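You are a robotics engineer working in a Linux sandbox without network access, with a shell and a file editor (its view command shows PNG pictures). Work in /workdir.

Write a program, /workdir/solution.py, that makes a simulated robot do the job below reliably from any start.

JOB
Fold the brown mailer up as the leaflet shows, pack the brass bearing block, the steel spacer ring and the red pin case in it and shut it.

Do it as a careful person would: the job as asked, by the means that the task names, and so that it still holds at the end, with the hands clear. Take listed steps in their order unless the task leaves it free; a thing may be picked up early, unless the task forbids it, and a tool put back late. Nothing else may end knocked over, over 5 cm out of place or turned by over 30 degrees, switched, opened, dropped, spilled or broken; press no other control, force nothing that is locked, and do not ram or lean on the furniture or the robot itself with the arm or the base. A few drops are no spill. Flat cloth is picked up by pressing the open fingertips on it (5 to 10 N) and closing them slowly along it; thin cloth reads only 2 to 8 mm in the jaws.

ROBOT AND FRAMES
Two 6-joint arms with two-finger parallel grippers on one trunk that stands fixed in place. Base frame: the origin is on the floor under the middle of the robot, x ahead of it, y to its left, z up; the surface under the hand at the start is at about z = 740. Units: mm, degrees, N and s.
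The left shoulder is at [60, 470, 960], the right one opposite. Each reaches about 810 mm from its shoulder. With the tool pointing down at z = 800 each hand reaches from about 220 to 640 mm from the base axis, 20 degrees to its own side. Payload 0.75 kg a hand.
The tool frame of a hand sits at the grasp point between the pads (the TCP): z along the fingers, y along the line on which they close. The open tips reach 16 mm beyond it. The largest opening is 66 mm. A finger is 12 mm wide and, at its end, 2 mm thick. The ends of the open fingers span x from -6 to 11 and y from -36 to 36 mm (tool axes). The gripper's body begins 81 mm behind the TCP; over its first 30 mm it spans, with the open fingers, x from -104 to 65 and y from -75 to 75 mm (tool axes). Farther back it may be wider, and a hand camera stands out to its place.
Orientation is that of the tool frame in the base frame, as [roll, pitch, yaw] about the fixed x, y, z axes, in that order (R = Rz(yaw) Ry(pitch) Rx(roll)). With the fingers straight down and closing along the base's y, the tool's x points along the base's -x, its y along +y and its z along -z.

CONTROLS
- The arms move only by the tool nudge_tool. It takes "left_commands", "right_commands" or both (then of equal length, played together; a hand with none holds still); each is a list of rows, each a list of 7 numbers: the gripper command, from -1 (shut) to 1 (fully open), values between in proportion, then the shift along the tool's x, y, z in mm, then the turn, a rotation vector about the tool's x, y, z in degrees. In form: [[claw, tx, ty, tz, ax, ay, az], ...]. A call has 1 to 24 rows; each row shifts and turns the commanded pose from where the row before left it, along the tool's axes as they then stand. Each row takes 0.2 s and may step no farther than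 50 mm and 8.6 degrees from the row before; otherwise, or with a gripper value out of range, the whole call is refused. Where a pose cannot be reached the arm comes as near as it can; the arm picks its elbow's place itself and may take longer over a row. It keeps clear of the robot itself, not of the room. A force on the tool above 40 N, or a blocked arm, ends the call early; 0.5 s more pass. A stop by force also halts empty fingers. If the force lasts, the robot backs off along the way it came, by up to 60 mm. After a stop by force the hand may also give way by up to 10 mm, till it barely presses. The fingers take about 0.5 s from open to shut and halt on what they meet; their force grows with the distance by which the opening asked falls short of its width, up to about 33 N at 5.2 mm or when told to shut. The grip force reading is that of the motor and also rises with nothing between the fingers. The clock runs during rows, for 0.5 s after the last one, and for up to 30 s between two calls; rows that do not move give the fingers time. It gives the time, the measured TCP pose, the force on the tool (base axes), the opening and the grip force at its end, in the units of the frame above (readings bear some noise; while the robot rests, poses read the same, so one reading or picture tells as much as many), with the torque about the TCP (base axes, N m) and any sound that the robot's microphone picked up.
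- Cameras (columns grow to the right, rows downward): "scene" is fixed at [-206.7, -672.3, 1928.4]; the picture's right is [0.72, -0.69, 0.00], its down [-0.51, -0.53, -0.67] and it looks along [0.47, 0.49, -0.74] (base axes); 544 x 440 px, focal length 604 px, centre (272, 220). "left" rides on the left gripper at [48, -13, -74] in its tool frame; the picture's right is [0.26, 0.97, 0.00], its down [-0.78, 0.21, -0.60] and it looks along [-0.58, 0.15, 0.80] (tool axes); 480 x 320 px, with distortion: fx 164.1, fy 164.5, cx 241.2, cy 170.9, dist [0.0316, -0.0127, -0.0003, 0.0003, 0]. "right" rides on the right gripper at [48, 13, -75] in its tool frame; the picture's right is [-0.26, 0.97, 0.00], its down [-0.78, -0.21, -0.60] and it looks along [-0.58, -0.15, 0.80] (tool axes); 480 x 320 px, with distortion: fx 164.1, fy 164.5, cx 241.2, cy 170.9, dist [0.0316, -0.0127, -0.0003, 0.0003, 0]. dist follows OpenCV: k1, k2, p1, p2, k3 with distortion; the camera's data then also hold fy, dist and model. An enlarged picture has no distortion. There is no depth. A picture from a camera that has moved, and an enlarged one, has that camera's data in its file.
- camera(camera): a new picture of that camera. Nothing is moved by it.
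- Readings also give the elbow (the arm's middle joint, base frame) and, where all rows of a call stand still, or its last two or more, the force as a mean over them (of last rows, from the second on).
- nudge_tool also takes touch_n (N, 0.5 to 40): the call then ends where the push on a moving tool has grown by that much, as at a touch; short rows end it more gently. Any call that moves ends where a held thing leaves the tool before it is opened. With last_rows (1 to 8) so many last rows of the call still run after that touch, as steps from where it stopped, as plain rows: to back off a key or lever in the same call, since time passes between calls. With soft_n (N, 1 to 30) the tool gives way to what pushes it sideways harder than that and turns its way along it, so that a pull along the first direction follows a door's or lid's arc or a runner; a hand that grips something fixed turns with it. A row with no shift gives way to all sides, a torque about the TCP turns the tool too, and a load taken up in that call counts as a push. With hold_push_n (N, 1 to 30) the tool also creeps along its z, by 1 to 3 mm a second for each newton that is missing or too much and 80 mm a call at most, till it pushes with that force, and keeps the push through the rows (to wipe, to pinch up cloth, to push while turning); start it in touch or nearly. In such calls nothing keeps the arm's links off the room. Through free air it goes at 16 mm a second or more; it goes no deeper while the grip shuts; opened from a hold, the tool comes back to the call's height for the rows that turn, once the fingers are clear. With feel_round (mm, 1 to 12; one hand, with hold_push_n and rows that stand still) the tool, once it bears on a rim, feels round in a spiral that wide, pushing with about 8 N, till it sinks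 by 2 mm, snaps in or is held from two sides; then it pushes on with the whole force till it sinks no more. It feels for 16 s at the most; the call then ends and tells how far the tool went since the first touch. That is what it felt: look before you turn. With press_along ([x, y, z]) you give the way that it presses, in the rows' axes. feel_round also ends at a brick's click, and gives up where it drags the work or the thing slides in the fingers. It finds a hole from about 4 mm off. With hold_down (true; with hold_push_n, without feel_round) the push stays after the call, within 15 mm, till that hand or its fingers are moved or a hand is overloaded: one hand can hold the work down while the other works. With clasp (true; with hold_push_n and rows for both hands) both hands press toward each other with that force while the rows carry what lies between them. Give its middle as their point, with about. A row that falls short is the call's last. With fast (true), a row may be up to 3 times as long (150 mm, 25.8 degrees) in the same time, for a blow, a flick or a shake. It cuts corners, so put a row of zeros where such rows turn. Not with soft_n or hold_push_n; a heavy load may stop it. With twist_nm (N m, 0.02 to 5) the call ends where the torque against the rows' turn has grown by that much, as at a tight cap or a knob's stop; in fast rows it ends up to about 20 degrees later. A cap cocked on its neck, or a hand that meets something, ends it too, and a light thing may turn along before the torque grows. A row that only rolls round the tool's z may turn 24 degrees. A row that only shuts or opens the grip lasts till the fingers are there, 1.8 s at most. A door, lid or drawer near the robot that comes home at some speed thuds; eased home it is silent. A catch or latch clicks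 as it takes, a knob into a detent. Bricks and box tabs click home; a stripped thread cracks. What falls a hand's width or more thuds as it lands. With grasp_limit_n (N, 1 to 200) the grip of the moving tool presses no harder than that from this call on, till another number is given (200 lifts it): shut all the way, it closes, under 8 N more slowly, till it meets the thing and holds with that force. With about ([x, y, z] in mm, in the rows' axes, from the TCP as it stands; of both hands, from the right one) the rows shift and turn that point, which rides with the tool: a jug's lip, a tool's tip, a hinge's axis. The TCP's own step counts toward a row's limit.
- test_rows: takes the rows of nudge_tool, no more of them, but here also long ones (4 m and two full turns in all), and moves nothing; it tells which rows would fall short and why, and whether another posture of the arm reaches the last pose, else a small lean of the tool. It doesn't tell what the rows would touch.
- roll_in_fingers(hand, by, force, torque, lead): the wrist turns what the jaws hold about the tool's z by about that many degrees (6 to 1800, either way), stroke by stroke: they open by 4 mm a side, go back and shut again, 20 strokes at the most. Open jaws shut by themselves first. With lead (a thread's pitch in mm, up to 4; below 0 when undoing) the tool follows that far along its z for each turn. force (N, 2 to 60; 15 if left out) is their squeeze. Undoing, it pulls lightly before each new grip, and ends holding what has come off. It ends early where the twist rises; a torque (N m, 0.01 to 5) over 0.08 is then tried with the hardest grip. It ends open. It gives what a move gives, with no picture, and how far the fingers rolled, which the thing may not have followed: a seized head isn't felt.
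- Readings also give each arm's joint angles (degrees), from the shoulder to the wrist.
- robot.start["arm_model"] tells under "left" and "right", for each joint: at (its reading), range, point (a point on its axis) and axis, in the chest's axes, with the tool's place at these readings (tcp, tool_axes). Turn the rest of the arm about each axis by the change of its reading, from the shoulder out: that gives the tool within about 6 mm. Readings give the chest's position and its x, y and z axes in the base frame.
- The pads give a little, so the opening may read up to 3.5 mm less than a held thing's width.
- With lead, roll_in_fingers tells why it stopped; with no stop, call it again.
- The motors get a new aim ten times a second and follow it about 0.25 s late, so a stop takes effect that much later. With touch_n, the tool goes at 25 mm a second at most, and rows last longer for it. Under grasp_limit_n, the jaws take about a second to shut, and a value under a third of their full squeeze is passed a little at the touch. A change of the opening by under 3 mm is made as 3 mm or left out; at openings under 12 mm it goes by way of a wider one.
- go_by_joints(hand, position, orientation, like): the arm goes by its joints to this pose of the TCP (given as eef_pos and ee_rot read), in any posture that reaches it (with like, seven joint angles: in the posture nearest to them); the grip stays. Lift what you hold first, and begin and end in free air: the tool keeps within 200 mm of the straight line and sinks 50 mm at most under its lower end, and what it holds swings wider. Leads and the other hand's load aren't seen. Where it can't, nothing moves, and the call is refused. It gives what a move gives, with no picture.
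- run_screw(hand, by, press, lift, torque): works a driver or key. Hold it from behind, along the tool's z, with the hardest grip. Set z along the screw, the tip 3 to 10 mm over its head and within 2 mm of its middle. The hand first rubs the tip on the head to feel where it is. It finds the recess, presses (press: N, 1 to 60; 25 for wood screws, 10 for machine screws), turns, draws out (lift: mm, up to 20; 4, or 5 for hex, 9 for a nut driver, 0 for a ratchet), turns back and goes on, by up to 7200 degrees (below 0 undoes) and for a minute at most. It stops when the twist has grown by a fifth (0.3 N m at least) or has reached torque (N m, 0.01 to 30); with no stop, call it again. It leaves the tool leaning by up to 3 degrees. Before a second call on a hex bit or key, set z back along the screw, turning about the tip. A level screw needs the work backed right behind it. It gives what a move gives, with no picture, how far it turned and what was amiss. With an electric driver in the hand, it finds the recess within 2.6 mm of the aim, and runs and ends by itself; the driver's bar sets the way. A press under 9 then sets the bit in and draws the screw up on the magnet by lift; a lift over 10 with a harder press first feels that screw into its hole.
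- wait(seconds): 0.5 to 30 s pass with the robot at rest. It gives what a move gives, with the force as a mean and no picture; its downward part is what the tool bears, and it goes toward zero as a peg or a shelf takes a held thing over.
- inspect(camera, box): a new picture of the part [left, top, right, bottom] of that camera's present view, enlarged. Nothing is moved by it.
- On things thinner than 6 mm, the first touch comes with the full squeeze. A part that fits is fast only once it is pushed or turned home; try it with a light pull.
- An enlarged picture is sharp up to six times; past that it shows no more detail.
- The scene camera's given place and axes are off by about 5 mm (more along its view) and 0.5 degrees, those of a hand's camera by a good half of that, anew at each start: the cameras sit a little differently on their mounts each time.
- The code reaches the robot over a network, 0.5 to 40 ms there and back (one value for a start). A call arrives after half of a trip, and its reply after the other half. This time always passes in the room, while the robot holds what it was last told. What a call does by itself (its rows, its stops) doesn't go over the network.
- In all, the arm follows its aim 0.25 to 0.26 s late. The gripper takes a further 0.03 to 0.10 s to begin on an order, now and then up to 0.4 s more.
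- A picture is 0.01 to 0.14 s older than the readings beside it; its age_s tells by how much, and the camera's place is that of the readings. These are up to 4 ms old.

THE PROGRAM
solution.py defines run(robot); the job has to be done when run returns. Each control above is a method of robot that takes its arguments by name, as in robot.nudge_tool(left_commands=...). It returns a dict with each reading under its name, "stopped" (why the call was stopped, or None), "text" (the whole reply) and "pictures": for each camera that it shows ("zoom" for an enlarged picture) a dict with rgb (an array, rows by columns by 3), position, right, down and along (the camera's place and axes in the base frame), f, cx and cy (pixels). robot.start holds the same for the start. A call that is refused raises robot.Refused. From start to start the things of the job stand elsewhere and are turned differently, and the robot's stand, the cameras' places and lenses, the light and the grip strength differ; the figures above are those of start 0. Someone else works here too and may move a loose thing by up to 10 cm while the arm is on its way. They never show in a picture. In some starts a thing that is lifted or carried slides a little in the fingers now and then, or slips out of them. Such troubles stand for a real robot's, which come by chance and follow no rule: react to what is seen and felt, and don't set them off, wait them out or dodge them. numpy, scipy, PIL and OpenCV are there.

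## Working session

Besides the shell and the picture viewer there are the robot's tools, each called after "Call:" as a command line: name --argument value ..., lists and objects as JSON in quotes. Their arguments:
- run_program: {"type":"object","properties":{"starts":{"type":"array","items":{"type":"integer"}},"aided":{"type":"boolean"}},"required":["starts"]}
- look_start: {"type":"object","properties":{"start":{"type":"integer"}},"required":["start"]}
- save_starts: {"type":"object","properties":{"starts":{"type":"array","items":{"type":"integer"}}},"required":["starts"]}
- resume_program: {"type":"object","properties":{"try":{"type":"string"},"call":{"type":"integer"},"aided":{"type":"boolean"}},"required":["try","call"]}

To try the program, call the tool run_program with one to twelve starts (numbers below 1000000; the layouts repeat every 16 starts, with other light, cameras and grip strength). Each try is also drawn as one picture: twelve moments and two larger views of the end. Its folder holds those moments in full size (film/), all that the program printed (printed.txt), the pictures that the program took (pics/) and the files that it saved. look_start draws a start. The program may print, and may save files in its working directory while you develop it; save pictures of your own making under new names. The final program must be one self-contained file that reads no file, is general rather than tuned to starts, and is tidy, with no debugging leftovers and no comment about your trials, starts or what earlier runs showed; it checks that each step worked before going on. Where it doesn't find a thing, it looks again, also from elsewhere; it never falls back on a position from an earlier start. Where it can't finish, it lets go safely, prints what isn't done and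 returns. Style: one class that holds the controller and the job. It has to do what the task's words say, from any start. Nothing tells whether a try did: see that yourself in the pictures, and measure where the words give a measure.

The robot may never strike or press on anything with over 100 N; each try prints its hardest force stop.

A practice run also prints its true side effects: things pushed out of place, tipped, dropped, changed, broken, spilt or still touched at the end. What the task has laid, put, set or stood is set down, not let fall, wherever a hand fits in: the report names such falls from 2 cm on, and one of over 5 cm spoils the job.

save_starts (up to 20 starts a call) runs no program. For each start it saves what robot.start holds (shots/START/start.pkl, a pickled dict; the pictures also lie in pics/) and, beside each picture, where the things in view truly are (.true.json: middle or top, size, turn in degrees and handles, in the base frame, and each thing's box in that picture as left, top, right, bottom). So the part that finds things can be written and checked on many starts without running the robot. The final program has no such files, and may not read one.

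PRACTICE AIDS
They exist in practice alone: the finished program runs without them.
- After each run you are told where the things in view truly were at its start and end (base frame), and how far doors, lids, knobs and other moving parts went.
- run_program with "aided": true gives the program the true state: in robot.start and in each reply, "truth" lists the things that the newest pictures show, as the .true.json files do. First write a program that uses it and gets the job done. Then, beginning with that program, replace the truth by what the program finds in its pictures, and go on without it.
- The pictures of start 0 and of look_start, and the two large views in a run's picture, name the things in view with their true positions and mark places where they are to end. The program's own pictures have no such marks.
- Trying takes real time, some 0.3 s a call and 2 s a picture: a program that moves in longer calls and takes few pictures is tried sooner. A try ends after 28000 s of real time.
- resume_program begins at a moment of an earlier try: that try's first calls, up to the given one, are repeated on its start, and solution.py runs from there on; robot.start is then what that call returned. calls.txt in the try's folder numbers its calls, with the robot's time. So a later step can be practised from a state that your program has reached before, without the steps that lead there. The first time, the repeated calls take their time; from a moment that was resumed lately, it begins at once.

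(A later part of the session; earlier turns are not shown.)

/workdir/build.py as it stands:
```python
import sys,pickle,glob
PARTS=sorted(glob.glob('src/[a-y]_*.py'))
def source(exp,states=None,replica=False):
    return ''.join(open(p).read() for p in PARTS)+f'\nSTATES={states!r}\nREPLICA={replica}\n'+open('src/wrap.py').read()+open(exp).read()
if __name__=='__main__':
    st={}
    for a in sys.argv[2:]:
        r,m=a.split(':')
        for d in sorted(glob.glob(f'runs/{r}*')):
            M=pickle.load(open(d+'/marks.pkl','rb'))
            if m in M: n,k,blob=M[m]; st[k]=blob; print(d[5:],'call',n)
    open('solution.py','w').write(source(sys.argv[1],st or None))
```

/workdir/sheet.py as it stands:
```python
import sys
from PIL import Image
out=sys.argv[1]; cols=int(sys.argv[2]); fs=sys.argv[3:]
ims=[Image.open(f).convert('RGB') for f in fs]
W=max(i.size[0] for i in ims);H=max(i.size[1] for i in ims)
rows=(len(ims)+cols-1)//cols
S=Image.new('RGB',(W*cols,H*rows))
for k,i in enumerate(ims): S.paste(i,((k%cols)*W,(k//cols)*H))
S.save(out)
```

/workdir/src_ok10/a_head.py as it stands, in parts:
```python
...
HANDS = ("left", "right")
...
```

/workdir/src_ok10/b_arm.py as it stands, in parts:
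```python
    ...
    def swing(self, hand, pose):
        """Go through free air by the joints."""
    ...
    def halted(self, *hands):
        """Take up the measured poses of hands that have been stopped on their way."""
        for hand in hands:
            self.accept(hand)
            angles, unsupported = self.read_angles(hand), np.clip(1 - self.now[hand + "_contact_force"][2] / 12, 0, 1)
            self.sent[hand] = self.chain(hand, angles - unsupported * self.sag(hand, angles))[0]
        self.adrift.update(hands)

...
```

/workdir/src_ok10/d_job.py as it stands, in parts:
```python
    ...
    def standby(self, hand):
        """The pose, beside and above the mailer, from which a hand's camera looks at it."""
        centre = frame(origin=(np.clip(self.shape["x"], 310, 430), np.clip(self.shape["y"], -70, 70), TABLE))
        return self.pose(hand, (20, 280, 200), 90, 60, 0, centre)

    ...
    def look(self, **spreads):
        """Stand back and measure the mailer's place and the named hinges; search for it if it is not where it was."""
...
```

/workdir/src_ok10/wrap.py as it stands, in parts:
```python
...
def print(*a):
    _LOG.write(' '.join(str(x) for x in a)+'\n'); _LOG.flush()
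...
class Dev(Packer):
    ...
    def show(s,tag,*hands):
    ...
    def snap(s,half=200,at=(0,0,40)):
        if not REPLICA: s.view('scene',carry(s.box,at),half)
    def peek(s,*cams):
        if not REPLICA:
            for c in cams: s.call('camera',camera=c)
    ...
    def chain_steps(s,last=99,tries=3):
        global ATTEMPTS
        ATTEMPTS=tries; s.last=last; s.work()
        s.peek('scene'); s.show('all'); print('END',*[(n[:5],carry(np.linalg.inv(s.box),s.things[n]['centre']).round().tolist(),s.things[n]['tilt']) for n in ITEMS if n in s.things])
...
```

View /workdir/pics/a.png

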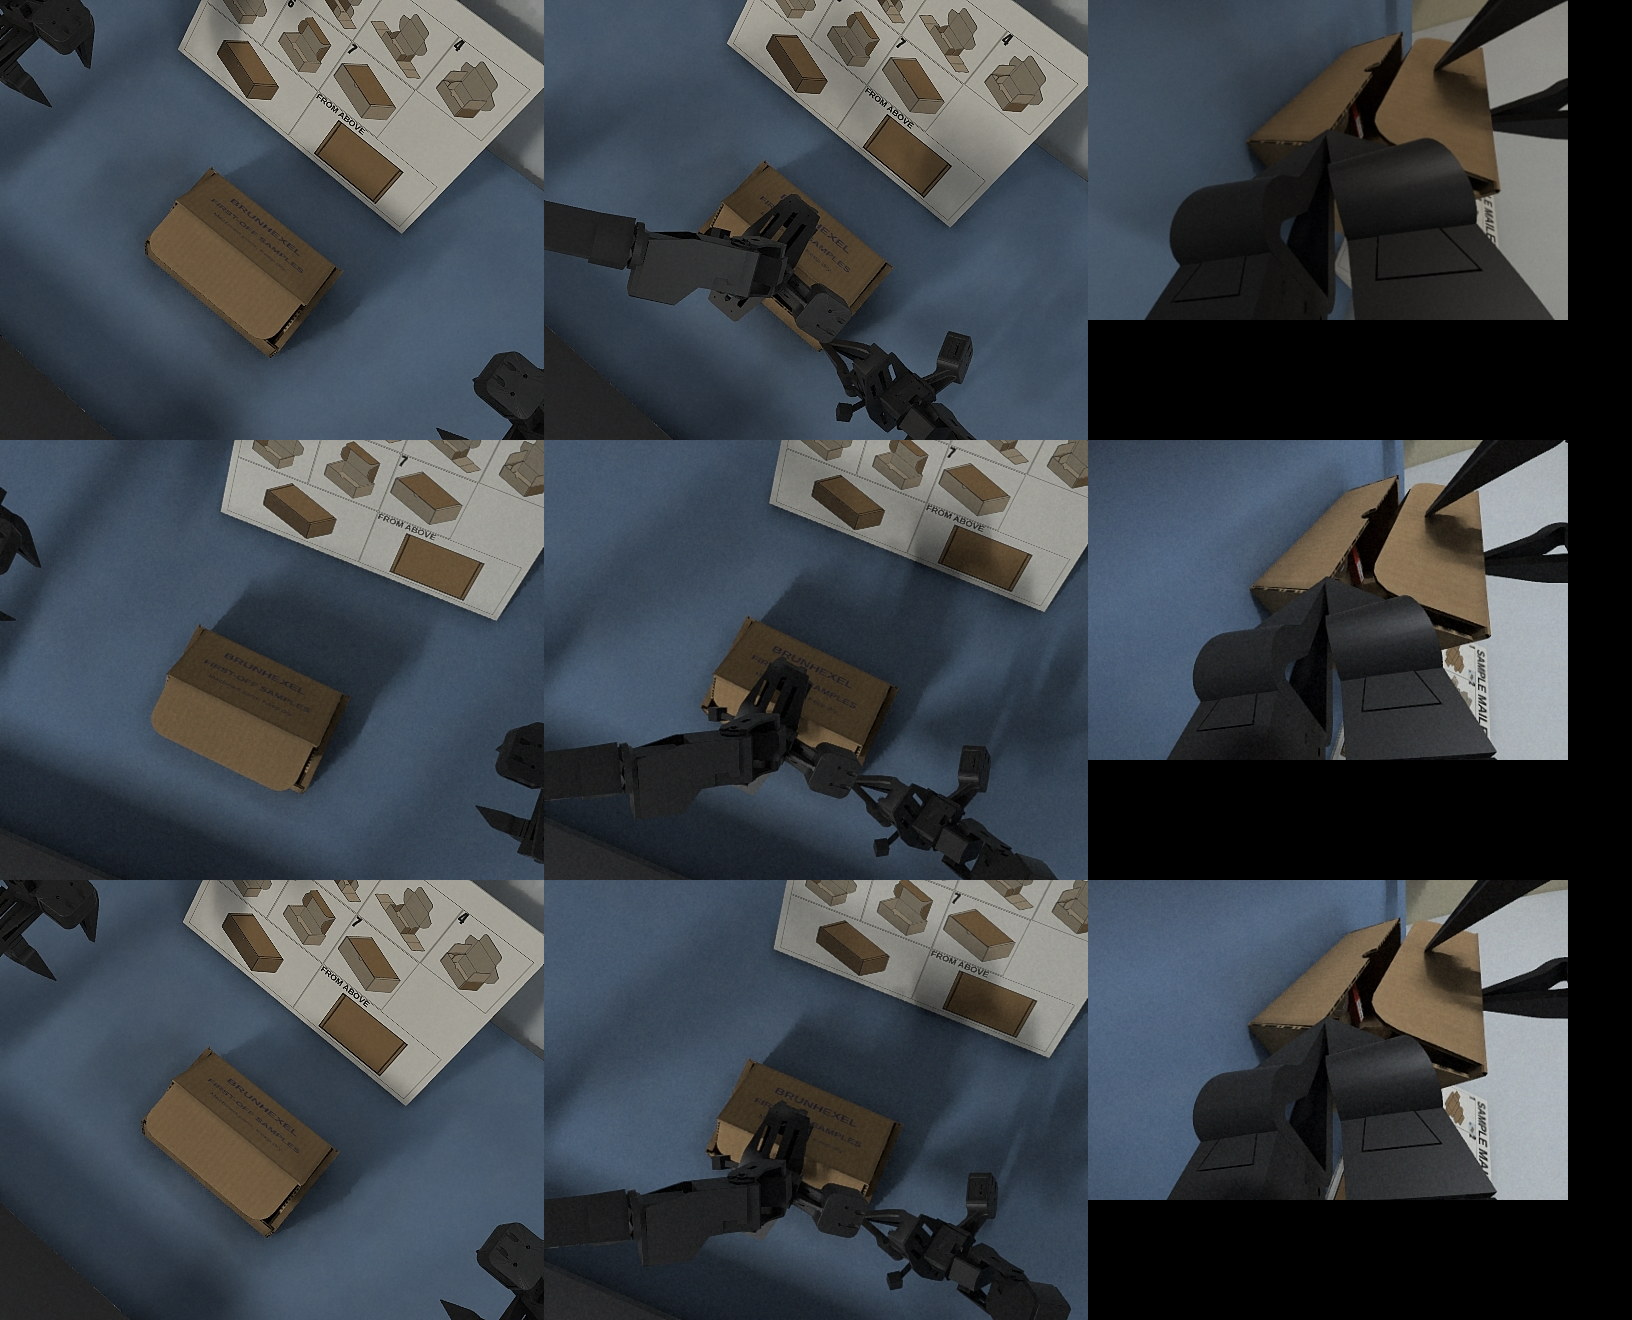

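```bash
cd /workdir; cat rs2.py; cat dev/x8.py; ls dev st; grep -n "def __init__" -A28 sim.py | cut -c1-240 | head -80; cat ed.py
```

```text
"""dev: replica with saved stage states.  rs2.py exp.py [from-mark] [simparams] [filmparams]"""
import sys,time,warnings,pickle,os; warnings.filterwarnings('ignore')
from sim import *
from build import source
KEYS=('top','rest','latched','cmd','qc','gc','aim','gaim','off','ncall','t0')
def save(S,b,name):
    st=np.zeros(mujoco.mj_stateSize(S.m,mujoco.mjtState.mjSTATE_INTEGRATION)); mujoco.mj_getState(S.m,S.d,st,mujoco.mjtState.mjSTATE_INTEGRATION)
    os.makedirs('st',exist_ok=True)
    pickle.dump((st,{k:getattr(S,k) for k in KEYS},S.m.actuator_forcerange.copy(),{k:v for k,v in b.__dict__.items() if k not in('robot',)}),open(f'st/{name}.pkl','wb'))
def runsim(exp,mark='',start=0,seed=0,keep=True,**par):
    g={}; exec(compile(source(exp,None,True),'src','exec'),g); S=Sim(start,seed,**par); t=time.time()
    Dev=g['Dev']; b=Dev(S); m0=Dev.mark
    if mark:
        st,k,fr,d=pickle.load(open(f'st/{mark}.pkl','rb')); mujoco.mj_setState(S.m,S.d,st,mujoco.mjtState.mjSTATE_INTEGRATION); S.__dict__.update(k); S.m.actuator_forcerange[:]=fr; b.__dict__.update(d); S.crease(); mujoco.mj_forward(S.m,S.d)
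    else: b.survey()
    def mk(s,n):
        m0(s,n)
        if keep: save(S,s,n)
    Dev.mark=mk
    try: g['experiment'](b)
    except Exception:
        import traceback; print(traceback.format_exc()[-500:])
    print('sim',round(b.now['time']),'real',round(time.time()-t,1)); return S,b
if __name__=='__main__':
    a=sys.argv+['']*3
    kw=dict(at=(285,0,0),brk=.6)|eval('dict(%s)'%a[3]); fk=eval('dict(%s)'%a[4])
    S,b=runsim(a[1],a[2],**kw)
    if fk: S.film('pics/f.png',**fk)
def synth(b,at=(450,0,0),**ang):
    import mujoco
    S=b.robot
    b.retire(*HANDS)
    j=S.m.joint('floor').qposadr[0]; S.d.qpos[j:j+7]=[at[0]/1000,at[1]/1000,.7415,np.cos(np.radians(at[2]/2)),0,0,np.sin(np.radians(at[2]/2))]; S.d.qvel[:]=0
    S.d.qpos[S.hq]=0; S.rest[:]=0; S.top[:]=0
    for n,a in ang.items():
        i=S.H.index(n); S.d.qpos[S.hq[i]]=S.rest[i]=np.radians(a); S.top[i]=np.radians(a/.6)
    S.crease(); mujoco.mj_forward(S.m,S.d); b.call('wait',seconds=1); b.shape.update(b.true)
def experiment(b):
    synth(b,F=84,B=71,lfe=78,lbe=76,rfe=78,rbe=76,lw=8)
    b.require=lambda *a:None; b.VERB=1
    call=b.call
    def c2(c,**a):
        n=sum(b.robot.latched.values()); r=call(c,**a); b.clicks+=sum(b.robot.latched.values())-n; return r
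    b.call=c2
    for h in HANDS:
        try: b.fold_side(h)
        except Trouble as e: print(e); break
dev:
a1.py
all.py
base.py
e1.py
e2.py
h1.py
h2.py
r1.py
r2.py
syn.py
synth.py
x1.py
x2.py
x3.py
x4.py
x5.py
x6.py
x7.py
x8.py
x9.py

st:
1.pkl
2.pkl
3.pkl
4.pkl
5.pkl
6.pkl
B.pkl
D.pkl
E.pkl
F.pkl
G.pkl
H.pkl
I.pkl
K.pkl
34:    def __init__(s,start,seed=0,**par):
35-        s.par=P=DEF|par; s.rng=np.random.default_rng(seed)
36-        st=pickle.load(open(f'/workdir/shots/{start%16}/start.pkl','rb')); s.st=st
37-        tr={t['name']:t for c in ('scene','left','right') for t in json.load(open(f'/workdir/shots/{start%16}/pics/000_{c}.true.json'))['things']}
38-        s.arm={h:Arm(st['arm_model'][h]) for h in ('left','right')}
39-        A='';W='';ACT='';EQ='';EX=''
40-        fr=lambda mu,pr:f'friction="{mu} .004 .0001" priority="{pr}"'
41-        for h,a in s.arm.items():
42-            T,_,As,Ps=a.fk(np.zeros(6),True); y=Ps[0][1]; ct='contype="%d" conaffinity="%d"'%((2,13) if h=='left' else (4,11))
43-            geo=[f'<geom name="{h}_base" type="cylinder" size=".05 .04" pos="{fm([60,y,915])}" contype="0" conaffinity="0" mass=".5"/>',
44-                 f'<geom name="{h}_upper" type="box" size=".025 .035 .16" pos="{fm([60,y,1110])}" contype="0" conaffinity="0" mass=".1"/>',
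45-                 f'<geom name="{h}_fore" type="box" size=".022 .03 .1" pos="{fm([119.5,y,1350])}" {ct} mass=".1"/>',
46-                 f'<geom name="{h}_fore2" type="box" size=".03 .036 .058" pos="{fm([119.5,y,1518])}" {ct} mass=".1"/>',
47-                 f'<geom name="{h}_wrist" type="box" size=".025 .033 .035" pos="{fm([119.5,y,1595])}" {ct} mass=".05"/>','']
48-            for i in range(6):
49-                W+=f'<body name="{h}{i}" gravcomp="1"><joint name="{h}{i}" pos="{fm(Ps[i])}" axis="{fm(As[i],1)}" range="{fm(a.lim[i],1)}" frictionloss="{FR[i]}" damping="{DAMP[i]}" armature="{[.2,.4,.4,.05,.05,.01][i]}" solreffriction="
50-                ACT+=f'<position name="{h}{i}" joint="{h}{i}" kp="{KP[i]}"/>'
51-            sy=-13 if h=='left' else 13
52-            W+=f'<body name="{h}_tool" gravcomp="1" pos="{fm(T[:3,3])}"><geom name="{h}_rail" type="box" size=".032 .077 .0135" pos="-.002 0 -.0865" {ct} mass=".12"/><geom name="{h}_motor" type="box" size=".026 .02 .018" pos="-.016 0 -.1
53-            W+=f'<geom name="{h}_cam" type="sphere" size=".0125" pos="{fm([51,sy,-79])}" {ct} mass=".001"/><geom name="{h}_bracket" type="box" size=".036 .023 .014" pos="-.078 0 -.113" euler="0 .45 0" {ct} mass=".04"/>'
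54-            for k in (1,-1):
55-                A+=f'<mesh name="{h}f{k}" vertex="{fm(FING*[1,k,1])}"/>'
56-                W+=f'<body name="{h}_f{k}" gravcomp="1"><joint name="{h}g{k}" type="slide" axis="0 {k} 0" range="0 .033" damping="60" armature=".3"/><geom name="{h}_fing{k}" type="mesh" mesh="{h}f{k}" {ct} mass=".01" {fr(P["mu_f"],3)} co
57-            W+='</body>'*7
58-            EQ+=f'<joint joint1="{h}g1" joint2="{h}g-1" solref=".003 1" solimp=".999 .999 .001"/>'
59-            ACT+=f'<position name="{h}g" joint="{h}g1" kp="25000" forcerange="-66 66" forcelimited="true"/>'
60-        def body(n):
61-            nonlocal A
62-            par,piv,ax,poly=PAN[n]; V=[(x,y,z) for x,y in poly for z in (-TH/2,TH/2)]
def sub(p,a,b,n=1):
    s=open(p).read(); assert s.count(a)>=1,(p,a); open(p,'w').write(s.replace(a,b) if n==0 else s.replace(a,b,n))
def between(p,a,b,new):
    s=open(p).read(); i=s.index(a); j=s.index(b,i) if b else len(s); open(p,'w').write(s[:i]+new+s[j:])
A,B,C,D,P,L,G,W=('src/'+n for n in 'a_head.py b_arm.py c_see.py d_job.py e_pack.py f_lid.py g_work.py wrap.py'.split())
```

```bash
cd /workdir; sed -n 20,33p sim.py | cut -c1-420; sed -n 60,140p sim.py | cut -c1-330; cat dev/x6.py dev/x7.py dev/syn.py | cut -c1-220
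```

```text
    PAN[k+'T']=(k+'O',(0,181.3*s),(s,0,0),mir(rect(-64,64,181.3,188.1),1,s))
    PAN[k+'I']=(k+'T',(0,188.1*s),(s,0,0),mir([(-64,188.1),(64,188.1),(61,259.3),(-61,259.3)],1,s))
    PAN[k+'w']=('lid',(0,97.3*s),(s,0,0),mir(WING,1,s))
LEN={'F':211,'B':211,'lid':195,'tuck':185,'fe':67,'be':67,'O':133,'T':128,'I':128,'w':120}
LONG={'F':'front wall','B':'back wall','lid':'lid','tuck':'tuck flap'}
for s in ('left','right'):
    for n,k in (('outer wall','O'),('wall top','T'),('inner wall','I'),('front ear','fe'),('back ear','be'),('lid wing','w')): LONG[s[0]+k]=s+' '+n
ITEMS={'brass bearing block':('box',(35,17,8),.25),'steel spacer ring':('cylinder',(25,8),.15),'red pin case':('box',(46,9,9),.03)}
FING=np.array([(-2.5,0,16),(7.5,0,16),(-2.5,1.2,16),(7.5,1.2,16),(-31,1.5,-48),(31,1.5,-48),(-31,30,-48),(24,30,-48),(-24,4,-73),(24,4,-73),(-24,29,-73),(24,29,-73),(-10,0,-5),(14,0,-5)],float)
KP=[60,200,220,30,50,10];FR=[.3,2.1,1.9,.17,.17,.066];DAMP=[7,22,22,3,5,1]
DEF=dict(k=.5,alpha=.52,y0=8,lim=138,limT=102,mu_t=.6,mu_c=.5,mu_f=.9,dens=.2,brk=.6,hid=0,fric=.008,latch=1.)
class Refused(Exception): pass
class Sim:
    Refused=Refused
        def body(n):
            nonlocal A
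            par,piv,ax,poly=PAN[n]; V=[(x,y,z) for x,y in poly for z in (-TH/2,TH/2)]
            area=ConvexHull(poly).volume; c=np.mean(poly,0); ext=np.ptp(poly,axis=0)
            o=f'<body name="{n}"'
            if par is None:
                m=tr['brown mailer'] if 'at' not in P else dict(centre=list(P['at'][:2]),yaw=P['at'][2]-90); o+=f' pos="{fm(m["centre"][:2]+[740+TH/2])}" euler="0 0 {np.radians(m["yaw"]+90)}"><freejoint name="floor"/>'
            else:
                lim=P['limT'] if n[1:] in ('T','I') else P['lim']
                o+=f'><joint name="{n}" pos="{fm(piv+(0,))}" axis="{fm(ax,1)}" range="-1.6 {np.radians(lim)}" armature="2e-5" damping="{.012*s.L(n)}" frictionloss="{P["fric"]*s.L(n)}" solreflimit=".003 1" solimplimit=".999 .999 .001" solreffriction=".004 1" solimpfriction=".99 .99 .001"/>'
            if len(poly)==4 and n[1:]!='I': o+=f'<geom name="{n}" type="box" pos="{fm([*c,0])}" size="{fm([*ext/2,TH/2])}"'
            else: A+=f'<mesh name="{n}" vertex="{fm(V)}"/>'; o+=f'<geom name="{n}" type="mesh" mesh="{n}"'
            o+=f' mass="{area*1e-6*P["dens"]}" contype="1" conaffinity="15" {fr(P["mu_c"],1)} rgba=".72 .53 .33 1"/>'
            return o+''.join(body(k) for k in PAN if PAN[k][0]==n)+'</body>'
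        W+=body('floor')
        for k in 'lr': EX+=f'<exclude body1="{k}O" body2="{k}I"/><exclude body1="floor" body2="{k}I"/>' if P.get('excl',1) else ''
        for n,(ty,sz,ms) in ITEMS.items():
            t=tr[n] if 'at' not in P else dict(centre={'b':[600,-480,748],'s':[620,480,748],'r':[520,520,749]}[n[0]],yaw=0); W+=f'<body name="{n}" pos="{fm(t["centre"])}" euler="0 0 {np.radians(t["yaw"])}"><freejoint/><geom name="{n}" type="{ty}" size="{fm(sz)}" mass="{ms}" contype="1" conaffinity="15" {fr(.4,1)} rgba="{ {"b":".
        W+=f'<geom name="table" type="box" size=".45 .7 .05" pos=".45 0 .69" contype="8" conaffinity="7" {fr(P["mu_t"],2)} rgba=".3 .42 .6 1"/>'
        W+='<geom name="platform" type="box" size=".1 .7 .012" pos=".08 0 .83" contype="8" conaffinity="7" rgba=".15 .15 .15 1"/>'
        W+='<geom name="margin" type="box" size=".1 .7 .03" pos=".092 0 .822" contype="8" conaffinity="6" rgba=".15 .15 .15 1"/>'
        W+='<geom name="leaflet" type="box" size=".002 .2 .14" pos=".76 -.08 .85" euler="0 .6 0" contype="8" conaffinity="7" rgba=".9 .9 .9 1"/>'
        xml=f'<mujoco><compiler angle="radian" autolimits="true"/><option timestep=".0015" integrator="implicitfast" cone="elliptic" impratio="5"/><default><geom solref=".004 1" solimp=".99 .999 .0005" rgba=".33 .33 .36 1"/></default><asset>{A}</asset><worldbody>{W}</worldbody><contact>{EX}</contact><equality>{EQ}</equality><act
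        s.m=m=mujoco.MjModel.from_xml_string(xml); s.d=d=mujoco.MjData(m)
        s.qi={h:np.array([m.joint(f'{h}{i}').qposadr[0] for i in range(6)]) for h in s.arm}
        s.ai={h:np.array([m.actuator(f'{h}{i}').id for i in range(6)]) for h in s.arm}
        s.H=[n for n in PAN if n!='floor']; s.hj=np.array([m.joint(n).id for n in s.H]); s.hq=m.jnt_qposadr[s.hj]; s.hd=m.jnt_dofadr[s.hj]
        s.hl=np.array([s.L(n) for n in s.H]); s.top=np.zeros(len(s.H)); s.rest=np.zeros(len(s.H)); s.latched={'l':False,'r':False}
        s.cmd={};s.qc={};s.gc={};s.off={}
        for h,a in s.arm.items():
            s.off[h]=np.radians(s.rng.normal(0,1,6)*[.15,.15,.15,.5,.5,1.])*P['hid']
            d.qpos[s.qi[h]]=a.at+s.off[h]; s.qc[h]=a.at.copy(); s.cmd[h]=a.fk(a.at); s.gc[h]=.033
            for k in (1,-1): d.joint(f'{h}g{k}').qpos=.033
        s.aim={h:s.qc[h].copy() for h in s.arm}; s.gaim=dict(s.gc); s.touched={}; s.frames=[]; s.ncall=0; s.maxf=0
        s.gname=[m.geom(i).name for i in range(m.ngeom)]; s.isrob=np.array([n.startswith(('left_','right_')) for n in s.gname])
        s.run(.6); s.t0=d.time; s.start=s.reply()|{'arm_model':st['arm_model'],'pictures':st['pictures']}
    def L(s,n): return LEN[n if n in LEN else n[1:]]/1000
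    def crease(s):
        P=s.par; th=s.d.qpos[s.hq]; s.top=np.maximum(s.top,th)
        s.rest=np.maximum(s.rest,.52*th-np.radians(6.3)); s.rest+=np.maximum(.61*th-np.radians(1)-s.rest,0)*.015/3; s.rest=np.minimum(s.rest,th+np.radians(11.5))
        a=np.degrees(s.top); k=P['brk']*np.interp(a,[0,35,90,180],[1,1,.6,.6])/np.radians(np.maximum(.48*a+6.3,12))*s.hl
        s.m.jnt_stiffness[s.hj]=k; s.m.qpos_spring[s.hq]=s.rest
        ang=dict(zip(s.H,np.degrees(th)))
        for c in 'lr':
            if ang[c+'O']>60 and ang[c+'T']+ang[c+'I']>150:
                e=s.d.body('floor').xmat.reshape(3,3).T@(s.d.body(c+'I').xpos+s.d.body(c+'I').xmat.reshape(3,3)@np.array([0,.2593*(1 if c=='l' else -1),0])-s.d.body('floor').xpos)
                if abs(e[1])>.1015-s.par['latch']/1000 and e[2]<.004: s.latched[c]=True
            if s.latched[c]:
                for n in 'OTI':
                    i=s.H.index(c+n); s.m.jnt_stiffness[s.hj[i]]=4.; s.m.qpos_spring[s.hq[i]]=np.pi/2
    def run(s,T,ramp=None):
        n=max(1,int(round(T/.015))); q0={h:s.qc[h].copy() for h in s.arm}; f6=np.zeros(6); sag={}
        for h,a in s.arm.items():
            T_,_,As,Ps=a.fk((ramp or {}).get(h,s.qc[h]),True); v=np.array([0,.16,.21,.58,.41,.3])/100*(As*np.cross([0,0,1],T_[:3,3]-110*T_[:3,2]-Ps)).sum(1); v[1]+=.0019*As[1]@np.cross([0,0,1],Ps[2]-Ps[1]); sag[h]=np.radians(v)
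        for i in range(n):
            for h in s.arm:
                if ramp and h in ramp: s.qc[h]=q0[h]+(ramp[h]-q0[h])*(i+1)/n
                s.aim[h]+=(s.qc[h]-s.aim[h])*.15; s.d.ctrl[s.ai[h]]=s.aim[h]+s.off[h]+sag[h]
                s.gaim[h]+=np.clip(s.gc[h]-s.gaim[h],-.001,.001); s.d.actuator(h+'g').ctrl=s.gaim[h]
            s.crease(); mujoco.mj_step(s.m,s.d,10)
            if i%3==0:
                G=s.d.contact.geom
                for k in np.nonzero(s.isrob[G].any(1))[0] if len(G) else []:
                    mujoco.mj_contactForce(s.m,s.d,k,f6); key=tuple(sorted((s.gname[G[k,0]],s.gname[G[k,1]]),key=lambda n:not n.startswith(('left_','right_'))))
                    if f6[0]>0: s.touched[key]=max(s.touched.get(key,0),f6[0])
    def wrench(s,h):
        a=s.arm[h]; q=s.d.qpos[s.qi[h]]-s.off[h]; T,Jm,_,Ps=a.fk(q,True); Jm=Jm*np.array([1e-3]*3+[1]*3)[:,None]
        di=s.m.jnt_dofadr[[s.m.joint(f'{h}{i}').id for i in range(6)]]
        tau=s.d.actuator_force[s.ai[h]]-s.d.qfrc_bias[di]+s.d.qfrc_gravcomp[di]-s.m.dof_damping[di]*s.d.qvel[di]
        return T,q,-np.linalg.solve(Jm@Jm.T+1e-4*np.eye(6),Jm@tau),Ps
    def truth(s):
        o=[]
        for n,b in [('brown mailer','floor')]+[(n,n) for n in ITEMS]:
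            R=s.d.body(b).xmat.reshape(3,3); o.append(dict(name=n,centre=(s.d.body(b).xpos*1000).tolist(),yaw=np.degrees(np.arctan2(R[1,0],R[0,0]))-(90 if b=='floor' else 0),tilt=np.degrees(np.arccos(min(1,R[2,2])))))
        return o+[dict(name='brown mailer '+LONG[n],now=float(np.degrees(s.d.qpos[q]))) for n,q in zip(s.H,s.hq)]
    def reply(s,stopped=None):
        r={'stopped':stopped,'text':'','time':s.d.time-getattr(s,'t0',s.d.time),'truth':s.truth(),'pictures':{},'touched':s.touched,'chest position':[0,0,960.],'chest axes':np.eye(3).tolist()}; s.touched={}
        for h in s.arm:
            T,q,w,Ps=s.wrench(h)
            r|={h+'_eef_pos':T[:3,3].tolist(),h+'_ee_rot':Rot.from_matrix(T[:3,:3]).as_euler('xyz',degrees=True).tolist(),h+'_contact_force':w[:3].tolist(),h+'_ft_torque':w[3:].tolist(),h+'_grip_width':float(s.d.joint(h+'g1').qpos[0]*2000),h+'_gripper_force':abs(float(s.d.actuator(h+'g').force[0]))/2,h+'_joint angles':np.insert(
        return r
def experiment(b):
    b.require=lambda *a:None; b.glance=lambda *a,**k:None; b.shape['back']=78
    b.VERB=2; b.raise_front()
def experiment(b):
    mv=b.move
    def m2(*a,**k):
        mv(*a,**k)
        if b.true['back']>5: b.show('mv','left')
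    b.move=m2
    b.VERB=2; b.lift_back()
def experiment(b):
    b.require=lambda *a:None; b.show=lambda *a:None; b.mark=lambda *a:None
    keep=dict(b.shape)
    b.glance=lambda *a,**k:None; b.look=lambda *a,**k:b.retire(*HANDS)
    for k,(what,step,*a) in enumerate(b.steps()):
        if k<6 or 'pack' in what: continue
        try: step(*a); print('ok',what)
        except Trouble as e: print('trouble',what,e); b.back_off()
```

```bash
cd /workdir; cp -r src src_ok10b 2>/dev/null; cat > dev/l1.py <<'E'
def experiment(b):
    b.halted(*HANDS)
    for h in HANDS: b.swing(h, b.standby(h))
    b.look(lid=16, tuck=8)
    b.peek('scene'); b.show('all')
    mv=b.move
    def m2(paths,grips=None,pushes=None,**k):
        if grips and not np.isscalar(grips.get('left',0)) and len(grips['left'])==4:
            for p,g in zip(paths['left'],grips['left']):
                mv({'left':p},{'left':[g]},pushes,**k); b.peek('scene'); b.show('part','left')
        else: mv(paths,grips,pushes,**k)
    b.move=m2
    b.chain_steps(tries=1)
E
python3 build.py dev/l1.py 072_start216:18; grep -n "camera" runs/071_start219/calls.txt | sed -n '/^5[0-9][0-9]/p' | tr '\n' ';'; echo; sed -n 535,566p runs/071_start219/calls.txt | tr '\n' ';'
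```

```text
072_start216 call 648
500:500 801.6 s camera;501:501 801.6 s camera;516:516 825.0 s camera;517:517 825.1 s camera;532:532 849.7 s camera;533:533 849.8 s camera;547:547 881.6 s camera;548:548 881.6 s camera;560:560 900.1 s camera;576:576 922.5 s camera;577:577 922.6 s camera;589:589 941.6 s camera;
535 856.0 s nudge_tool;536 857.2 s nudge_tool;537 858.6 s nudge_tool;538 861.8 s nudge_tool;539 863.9 s nudge_tool;540 866.7 s nudge_tool;541 871.2 s wait;542 874.6 s nudge_tool;543 876.0 s nudge_tool;544 880.8 s nudge_tool;545 881.5 s nudge_tool;546 881.5 s inspect;547 881.6 s camera;548 881.6 s camera;549 882.7 s nudge_tool;550 884.4 s nudge_tool;551 886.4 s nudge_tool;552 887.6 s nudge_tool;553 891.4 s nudge_tool;554 893.1 s nudge_tool;555 893.9 s nudge_tool;556 894.8 s nudge_tool;557 895.8 s nudge_tool;558 900.0 s nudge_tool;559 900.0 s inspect;560 900.1 s camera;561 902.8 s nudge_tool;562 905.0 s nudge_tool;563 906.5 s nudge_tool;564 908.3 s nudge_tool;565 909.2 s nudge_tool;566 910.0 s nudge_tool;
```

Call:
resume_program --try "071_start216" --call 572 --aided true

```text
start 216: the program ran to its end; ended at 947 s after 55 calls; force stops 0; side effects: none; picture: runs/073_start216/film.png
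truly, at the start (base frame, mm): brown mailer middle [288.0, 120.0, 741.0], turned -124.0 degrees; brass bearing block middle [440.0, -244.0, 748.0], turned -80.0 degrees; brown mailer inside top [292.0, 117.0, 743.0], turned -124.0 degrees; steel spacer ring middle [519.0, 308.0, 748.0], turned -100.0 degrees; red pin case middle [529.0, 464.0, 749.0], turned -14.0 degrees; brown mailer right back ear middle [296.0, -49.0, 741.0], turned to 0.0 degrees (shut 90.0, open 0.0); brown mailer back wall middle [374.0, 62.0, 741.0], turned to -0.0 degrees (shut 90.0, open 0.0); brown mailer right lid wing middle [388.0, -99.0, 741.0], turned to 0.0 degrees (shut 90.0, open 0.0); brown mailer lid middle [457.0, 5.0, 741.0], turned to -0.0 degrees (shut 90.0, open 0.0); brown mailer right outer wall middle [207.0, 0.0, 741.0], turned to -0.0 degrees (shut 90.0, open 0.0); brown mailer right wall top middle [184.0, -33.0, 741.0], turned to 0.0 degrees (shut 90.0, open 0.0); brown mailer right inner wall middle [162.0, -66.0, 741.0], turned to 0.0 degrees (shut 90.0, open 0.0); brown mailer tuck flap middle [538.0, -50.0, 741.0], turned to -0.0 degrees (shut 90.0, open 0.0); brown mailer left back ear middle [448.0, 174.0, 741.0], turned to 0.0 degrees (shut 90.0, open 0.0); brown mailer left wall top middle [392.0, 272.0, 741.0], turned to 0.0 degrees (shut 90.0, open 0.0); brown mailer left inner wall middle [414.0, 305.0, 741.0], turned to 0.0 degrees (shut 90.0, open 0.0)
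truly, at the end (base frame, mm): brown mailer left wall top middle [457.0, 105.0, 815.0], turned to 85.8 degrees (shut 90.0, open 0.0); brown mailer right wall top middle [457.0, -105.0, 815.0], turned to 85.6 degrees (shut 90.0, open 0.0); brown mailer left outer wall middle [457.0, 109.0, 778.0], turned to 89.6 degrees (shut 90.0, open 0.0); brown mailer right outer wall middle [457.0, -108.0, 778.0], turned to 89.6 degrees (shut 90.0, open 0.0); brown mailer left lid wing middle [458.0, 98.0, 785.0], turned to 89.2 degrees (shut 90.0, open 0.0); brown mailer left inner wall middle [457.0, 102.0, 779.0], turned to 93.6 degrees (shut 90.0, open 0.0); brown mailer right lid wing middle [457.0, -97.0, 785.0], turned to 89.2 degrees (shut 90.0, open 0.0); brown mailer right inner wall middle [457.0, -101.0, 779.0], turned to 93.9 degrees (shut 90.0, open 0.0); brown mailer lid middle [457.0, 0.0, 812.0], turned to 91.0 degrees (shut 90.0, open 0.0); brown mailer front wall middle [390.0, 0.0, 778.0], turned to 89.3 degrees (shut 90.0, open 0.0); brown mailer tuck flap middle [393.0, 0.0, 777.0], turned to 88.7 degrees (shut 90.0, open 0.0); brown mailer back wall middle [523.0, 0.0, 778.0], turned to 91.0 degrees (shut 90.0, open 0.0); leaflet middle [747.0, 67.0, 873.0], turned -92.0 degrees
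truly, parts that move: brown mailer right back ear turns from 90 (shut) to 0 (open) degrees: 0 at the start, -1.1 to 132.7 on the way, 89.6 at the end; brown mailer back wall turns from 90 (shut) to 0 (open) degrees: -0 at the start, -0 to 139.6 on the way, 91 at the end; brown mailer right lid wing turns from 90 (shut) to 0 (open) degrees: 0 at the start, -0.8 to 109.8 on the way, 89.2 at the end; brown mailer lid turns from 90 (shut) to 0 (open) degrees: -0 at the start, -2.5 to 91 on the way, 91 at the end; brown mailer right outer wall turns from 90 (shut) to 0 (open) degrees: -0 at the start, -0 to 90.4 on the way, 89.6 at the end; brown mailer right wall top turns from 90 (shut) to 0 (open) degrees: 0 at the start, 0 to 98.3 on the way, 85.6 at the end; brown mailer right inner wall turns from 90 (shut) to 0 (open) degrees: 0 at the start, -0.1 to 114.5 on the way, 93.9 at the end; brown mailer tuck flap turns from 90 (shut) to 0 (open) degrees: -0 at the start, -0.3 to 119.5 on the way, 88.7 at the end
```

```bash
cd /workdir; cut -c1-220 runs/073_start216/log.txt
```

```text
   MOVED 649 brass [448.0, -53.0, 751.0] [463.0, -47.0, 751.0] -179.0 0
   MOVED 649 steel [424.0, 6.0, 751.0] [437.0, 9.0, 751.0] -20.0 0
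   MOVED 649 red p [447.0, 55.0, 752.0] [464.0, 50.0, 752.0] 0.0 0
656 fit 0.00 x 461(+4) y 2(+1) yaw 0(+0) lid 45(+2) tk 45(-3)
657 all       box(-4,-1,-0) F90 B91 lid43 tk47 lfe90 lbe90 lw88 lO90 lT86 lI94 rfe90 rbe90 rw88 rO90 rT85 rI94
668 hold      r[-67 -98 76] e[-0.9 2.9 0. ] f[1 3 11] g0 box(-4,-1,-0) 
670 tuck      l[-26 11 130] e[-6.3 -4.4 0.2] f[0 -1 6] g60 r[-67 -98 77] e[-1.2 3.  0.6] f[2 2 9] g0 box(-4,-1,-0) lid50 tk106
673 fit 0.00 x 462(+5) y 1(+0) yaw -0(-0)
675 part      l[-19 11 131] e[-2.3 -4.2 2.2] f[-12 11  1] g60 box(-5,-1,0) tk114
677 part      l[-24 14 123] e[1.3 -0.5 1.9] f[6 -13 -2] g52 box(-5,-1,0) tk116
679 part      l[-27 16 118] e[5.1 1. 5.9] f[5 -12 -1] g48 box(-5,-1,0) lid52 tk119
681 part      l[-31 17 112] e[7.5 1.6 8.5] f[1 -2 4] g44 box(-5,-1,0) lid57
682 tuck      l[-31 17 112] e[7.5 1.6 8.5] f[1 -2 4] g44 r[-67 -98 77] e[-1.2 3.  0.6] f[1 2 10] g0 box(-5,-1,0) 
685 tuck      l[-50 16 94] e[5.5 0.7 5.4] f[-5 11 3] g55 r[-68 -98 77] e[-1.4 2.9 0.5] f[1 1 11] g0 box(-5,-1,0) lid70 tk103
688 off       l[-50 15 95] e[5.4 0.5 5.8] f[-5 10 4] g55 r[-74 -151 113] e[1.1 1.5 -2.3] f[5 3 -6] g0 box(-5,-1,0) 
690 tuck      l[-57 16 66] e[5.9 1.4 3.1] f[4 -1 4] g64 r[-76 -151 113] e[-1.  0.7 -2.6] f[5 4 -7] g0 box(-5,-1,0) lid86 tk94
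693 press     l[-61 17 57] e[2.5 2.5 -4.2] f[1 1 8] g64 box(-5,-1,0) lid91 tk89
696 up        l[-62 13 133] e[1. -2.  0.9] f[0 1 -6] g66 r[-76 -152 113] e[-1.3 -0.3 -2. ] f[3 3 -5] g0 box(-5,-1,0) 
702 fit 0.00 x 461(+4) y 1(+1) yaw -0(-0) lid 86(-5) tk 89(-0)
Traceback (most recent call last):
  File "solution.py", line 1708, in run
    try: experiment(b)
         ~~~~~~~~~~^^^
  File "solution.py", line 1724, in experiment
    b.chain_steps(tries=1)
    ~~~~~~~~~~~~~^^^^^^^^^
  File "solution.py", line 1696, in chain_steps
    ATTEMPTS=tries; s.last=last; s.work()
                                 ~~~~~~^^
  File "solution.py", line 1581, in work
    self.mark(number)
    ~~~~~~~~~^^^^^^^^
  File "solution.py", line 1655, in mark
    s.marks[name]=(s.n,(round(s.now['time'],1),)+tuple(float(v) for v in np.round(s.now['left_eef_pos'])),pickle.dumps(d)); pickle.dump(s.marks,open('marks.pkl','wb')); print('MARK',name,s.n,'t',s.now['time'])
                                                                                                          ~~~~~~~~~~~~^^^
AttributeError: Can't get local object 'experiment.<locals>.m2'

time 947.2
```

```bash
cd /workdir; cat > dev/l2.py <<'E'
def experiment(b):
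    print(b.now['text'][:700])
    b.peek('scene','right','left'); b.show('all',*HANDS); print(b.true['x'],b.true['y'],b.true['yaw']); b.snap(150)
E
python3 build.py dev/l2.py 072_start216:18
```

```text
072_start216 call 648
```

Call:
resume_program --try "071_start216" --call 586 --aided true

```text
start 216: the program ran to its end; ended at 915 s after 4 calls; force stops 0; side effects: sample box lid is still touched; sample box flap is still touched; sample box right roll is still touched; picture: runs/074_start216/film.png
truly, at the start (base frame, mm): brown mailer middle [288.0, 120.0, 741.0], turned -124.0 degrees; brass bearing block middle [440.0, -244.0, 748.0], turned -80.0 degrees; brown mailer inside top [292.0, 117.0, 743.0], turned -124.0 degrees; steel spacer ring middle [519.0, 308.0, 748.0], turned -100.0 degrees; red pin case middle [529.0, 464.0, 749.0], turned -14.0 degrees; brown mailer right back ear middle [296.0, -49.0, 741.0], turned to 0.0 degrees (shut 90.0, open 0.0); brown mailer back wall middle [374.0, 62.0, 741.0], turned to -0.0 degrees (shut 90.0, open 0.0); brown mailer right lid wing middle [388.0, -99.0, 741.0], turned to 0.0 degrees (shut 90.0, open 0.0); brown mailer lid middle [457.0, 5.0, 741.0], turned to -0.0 degrees (shut 90.0, open 0.0); brown mailer right outer wall middle [207.0, 0.0, 741.0], turned to -0.0 degrees (shut 90.0, open 0.0); brown mailer right wall top middle [184.0, -33.0, 741.0], turned to 0.0 degrees (shut 90.0, open 0.0); brown mailer right inner wall middle [162.0, -66.0, 741.0], turned to 0.0 degrees (shut 90.0, open 0.0); brown mailer tuck flap middle [538.0, -50.0, 741.0], turned to -0.0 degrees (shut 90.0, open 0.0); brown mailer left back ear middle [448.0, 174.0, 741.0], turned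 to 0.0 degrees (shut 90.0, open 0.0); brown mailer left wall top middle [392.0, 272.0, 741.0], turned to 0.0 degrees (shut 90.0, open 0.0); brown mailer left inner wall middle [414.0, 305.0, 741.0], turned to 0.0 degrees (shut 90.0, open 0.0)
truly, at the end (base frame, mm): brown mailer middle [473.0, -12.0, 741.0], turned -99.0 degrees; steel spacer ring middle [454.0, 0.0, 751.0], turned -29.0 degrees; brown mailer tuck flap middle [413.0, -2.0, 843.0], turned to 97.7 degrees (shut 90.0, open 0.0); brown mailer right front ear middle [420.0, -110.0, 777.0], turned to 89.6 degrees (shut 90.0, open 0.0); brown mailer right lid wing middle [453.0, -107.0, 820.0], turned to 88.6 degrees (shut 90.0, open 0.0); brown mailer right wall top middle [456.0, -116.0, 815.0], turned to 85.3 degrees (shut 90.0, open 0.0); brown mailer lid middle [481.0, -13.0, 845.0], turned to 62.1 degrees (shut 90.0, open 0.0); brown mailer right outer wall middle [456.0, -119.0, 778.0], turned to 89.6 degrees (shut 90.0, open 0.0); brown mailer right inner wall middle [457.0, -112.0, 779.0], turned to 94.1 degrees (shut 90.0, open 0.0); brown mailer front wall middle [406.0, -1.0, 778.0], turned to 89.5 degrees (shut 90.0, open 0.0); brown mailer left lid wing middle [483.0, 86.0, 821.0], turned to 88.7 degrees (shut 90.0, open 0.0); brown mailer left wall top middle [489.0, 92.0, 815.0], turned to 85.8 degrees (shut 90.0, open 0.0); brown mailer left inner wall middle [488.0, 89.0, 779.0], turned to 93.6 degrees (shut 90.0, open 0.0); brown mailer left outer wall middle [489.0, 96.0, 778.0], turned to 89.6 degrees (shut 90.0, open 0.0); brown mailer back wall middle [538.0, -22.0, 778.0], turned to 90.3 degrees (shut 90.0, open 0.0); leaflet middle [747.0, 67.0, 873.0], turned -92.0 degrees
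truly, parts that move: brown mailer right back ear turns from 90 (shut) to 0 (open) degrees: 0 at the start, 0 to 0 on the way, 0 at the end; brown mailer back wall turns from 90 (shut) to 0 (open) degrees: -0 at the start, -0 to 90.3 on the way, 90.3 at the end; brown mailer right lid wing turns from 90 (shut) to 0 (open) degrees: 0 at the start, 0 to 88.6 on the way, 88.6 at the end; brown mailer lid turns from 90 (shut) to 0 (open) degrees: -0 at the start, -0 to 62.1 on the way, 62.1 at the end; brown mailer right outer wall turns from 90 (shut) to 0 (open) degrees: -0 at the start, -0 to 89.6 on the way, 89.6 at the end; brown mailer right wall top turns from 90 (shut) to 0 (open) degrees: 0 at the start, 0 to 85.3 on the way, 85.3 at the end; brown mailer right inner wall turns from 90 (shut) to 0 (open) degrees: 0 at the start, 0 to 94.2 on the way, 94.1 at the end; brown mailer tuck flap turns from 90 (shut) to 0 (open) degrees: -0 at the start, -0 to 105.1 on the way, 97.7 at the end
```

```bash
cd /workdir; cut -c1-260 runs/074_start216/log.txt; ls runs/074_start216/pics | tail; python3 sheet.py pics/a.png 3 $(ls runs/074_start216/pics/*.png | tail -3)
```

```text
time: 915.4
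left_eef_pos: [420.9, 23.3, 859.1]
left_ee_rot: [137.2, 0.9, 91.4]
left_contact_force: [0.9, -3.4, 4.2]
left_ft_torque: [0.11, 0.17, 0.07]
left_grip_width: 46.0
left_gripper_force: 0.9
left_joint angles: [63.3, 40.1, 0.0, 78.9, -50.8, 51.8, 4.6]
left_elbow: [167.2, 257.1, 1150.9]
right_eef_pos: [383.1, -108.2, 821.1]
right_ee_rot: [120.7, -2.6, 172.2]
right_contact_force: [4.4, 4.2, 8.3]
right_ft_torque: [0.21, -0.06, 0.08]
right_grip_width: 0.0
right_gripper_force: 23.0
right_joint angles: [32.1, 32.0, 0.0, 118.1, 107.0, 44.9, -53.2]
right_elbow: [237.1, -358.9, 1183.0]
left joints allow a turn about the tool's z of: [180.0, -170.0]
chest position: [-0.2, 0.1, 960.1]
chest axes:
   MOVED 649 steel [424.0, 6.0, 751.0] [454.0, 0.0, 751.0] -29.0 0
651 all       l[-14 13 111] e[-18.5 -265.4 -89.5] f[1 -3 4] g46 r[-52 -101  76] e[-55.8 180.4 -123.7] f[4 4 8] g0 box(27,-15,-9) F90 B91 lid62 tk98 lfe90 lbe90 lw89 lO90 lT86 lI94 rfe90 rbe90 rw89 rO90 rT85 rI94
473.0 -12.0 -9.0
time 915.4
642_scene.json
642_scene.png
643_right.json
643_right.png
644_left.json
644_left.png
645_zoom.json
645_zoom.png
```

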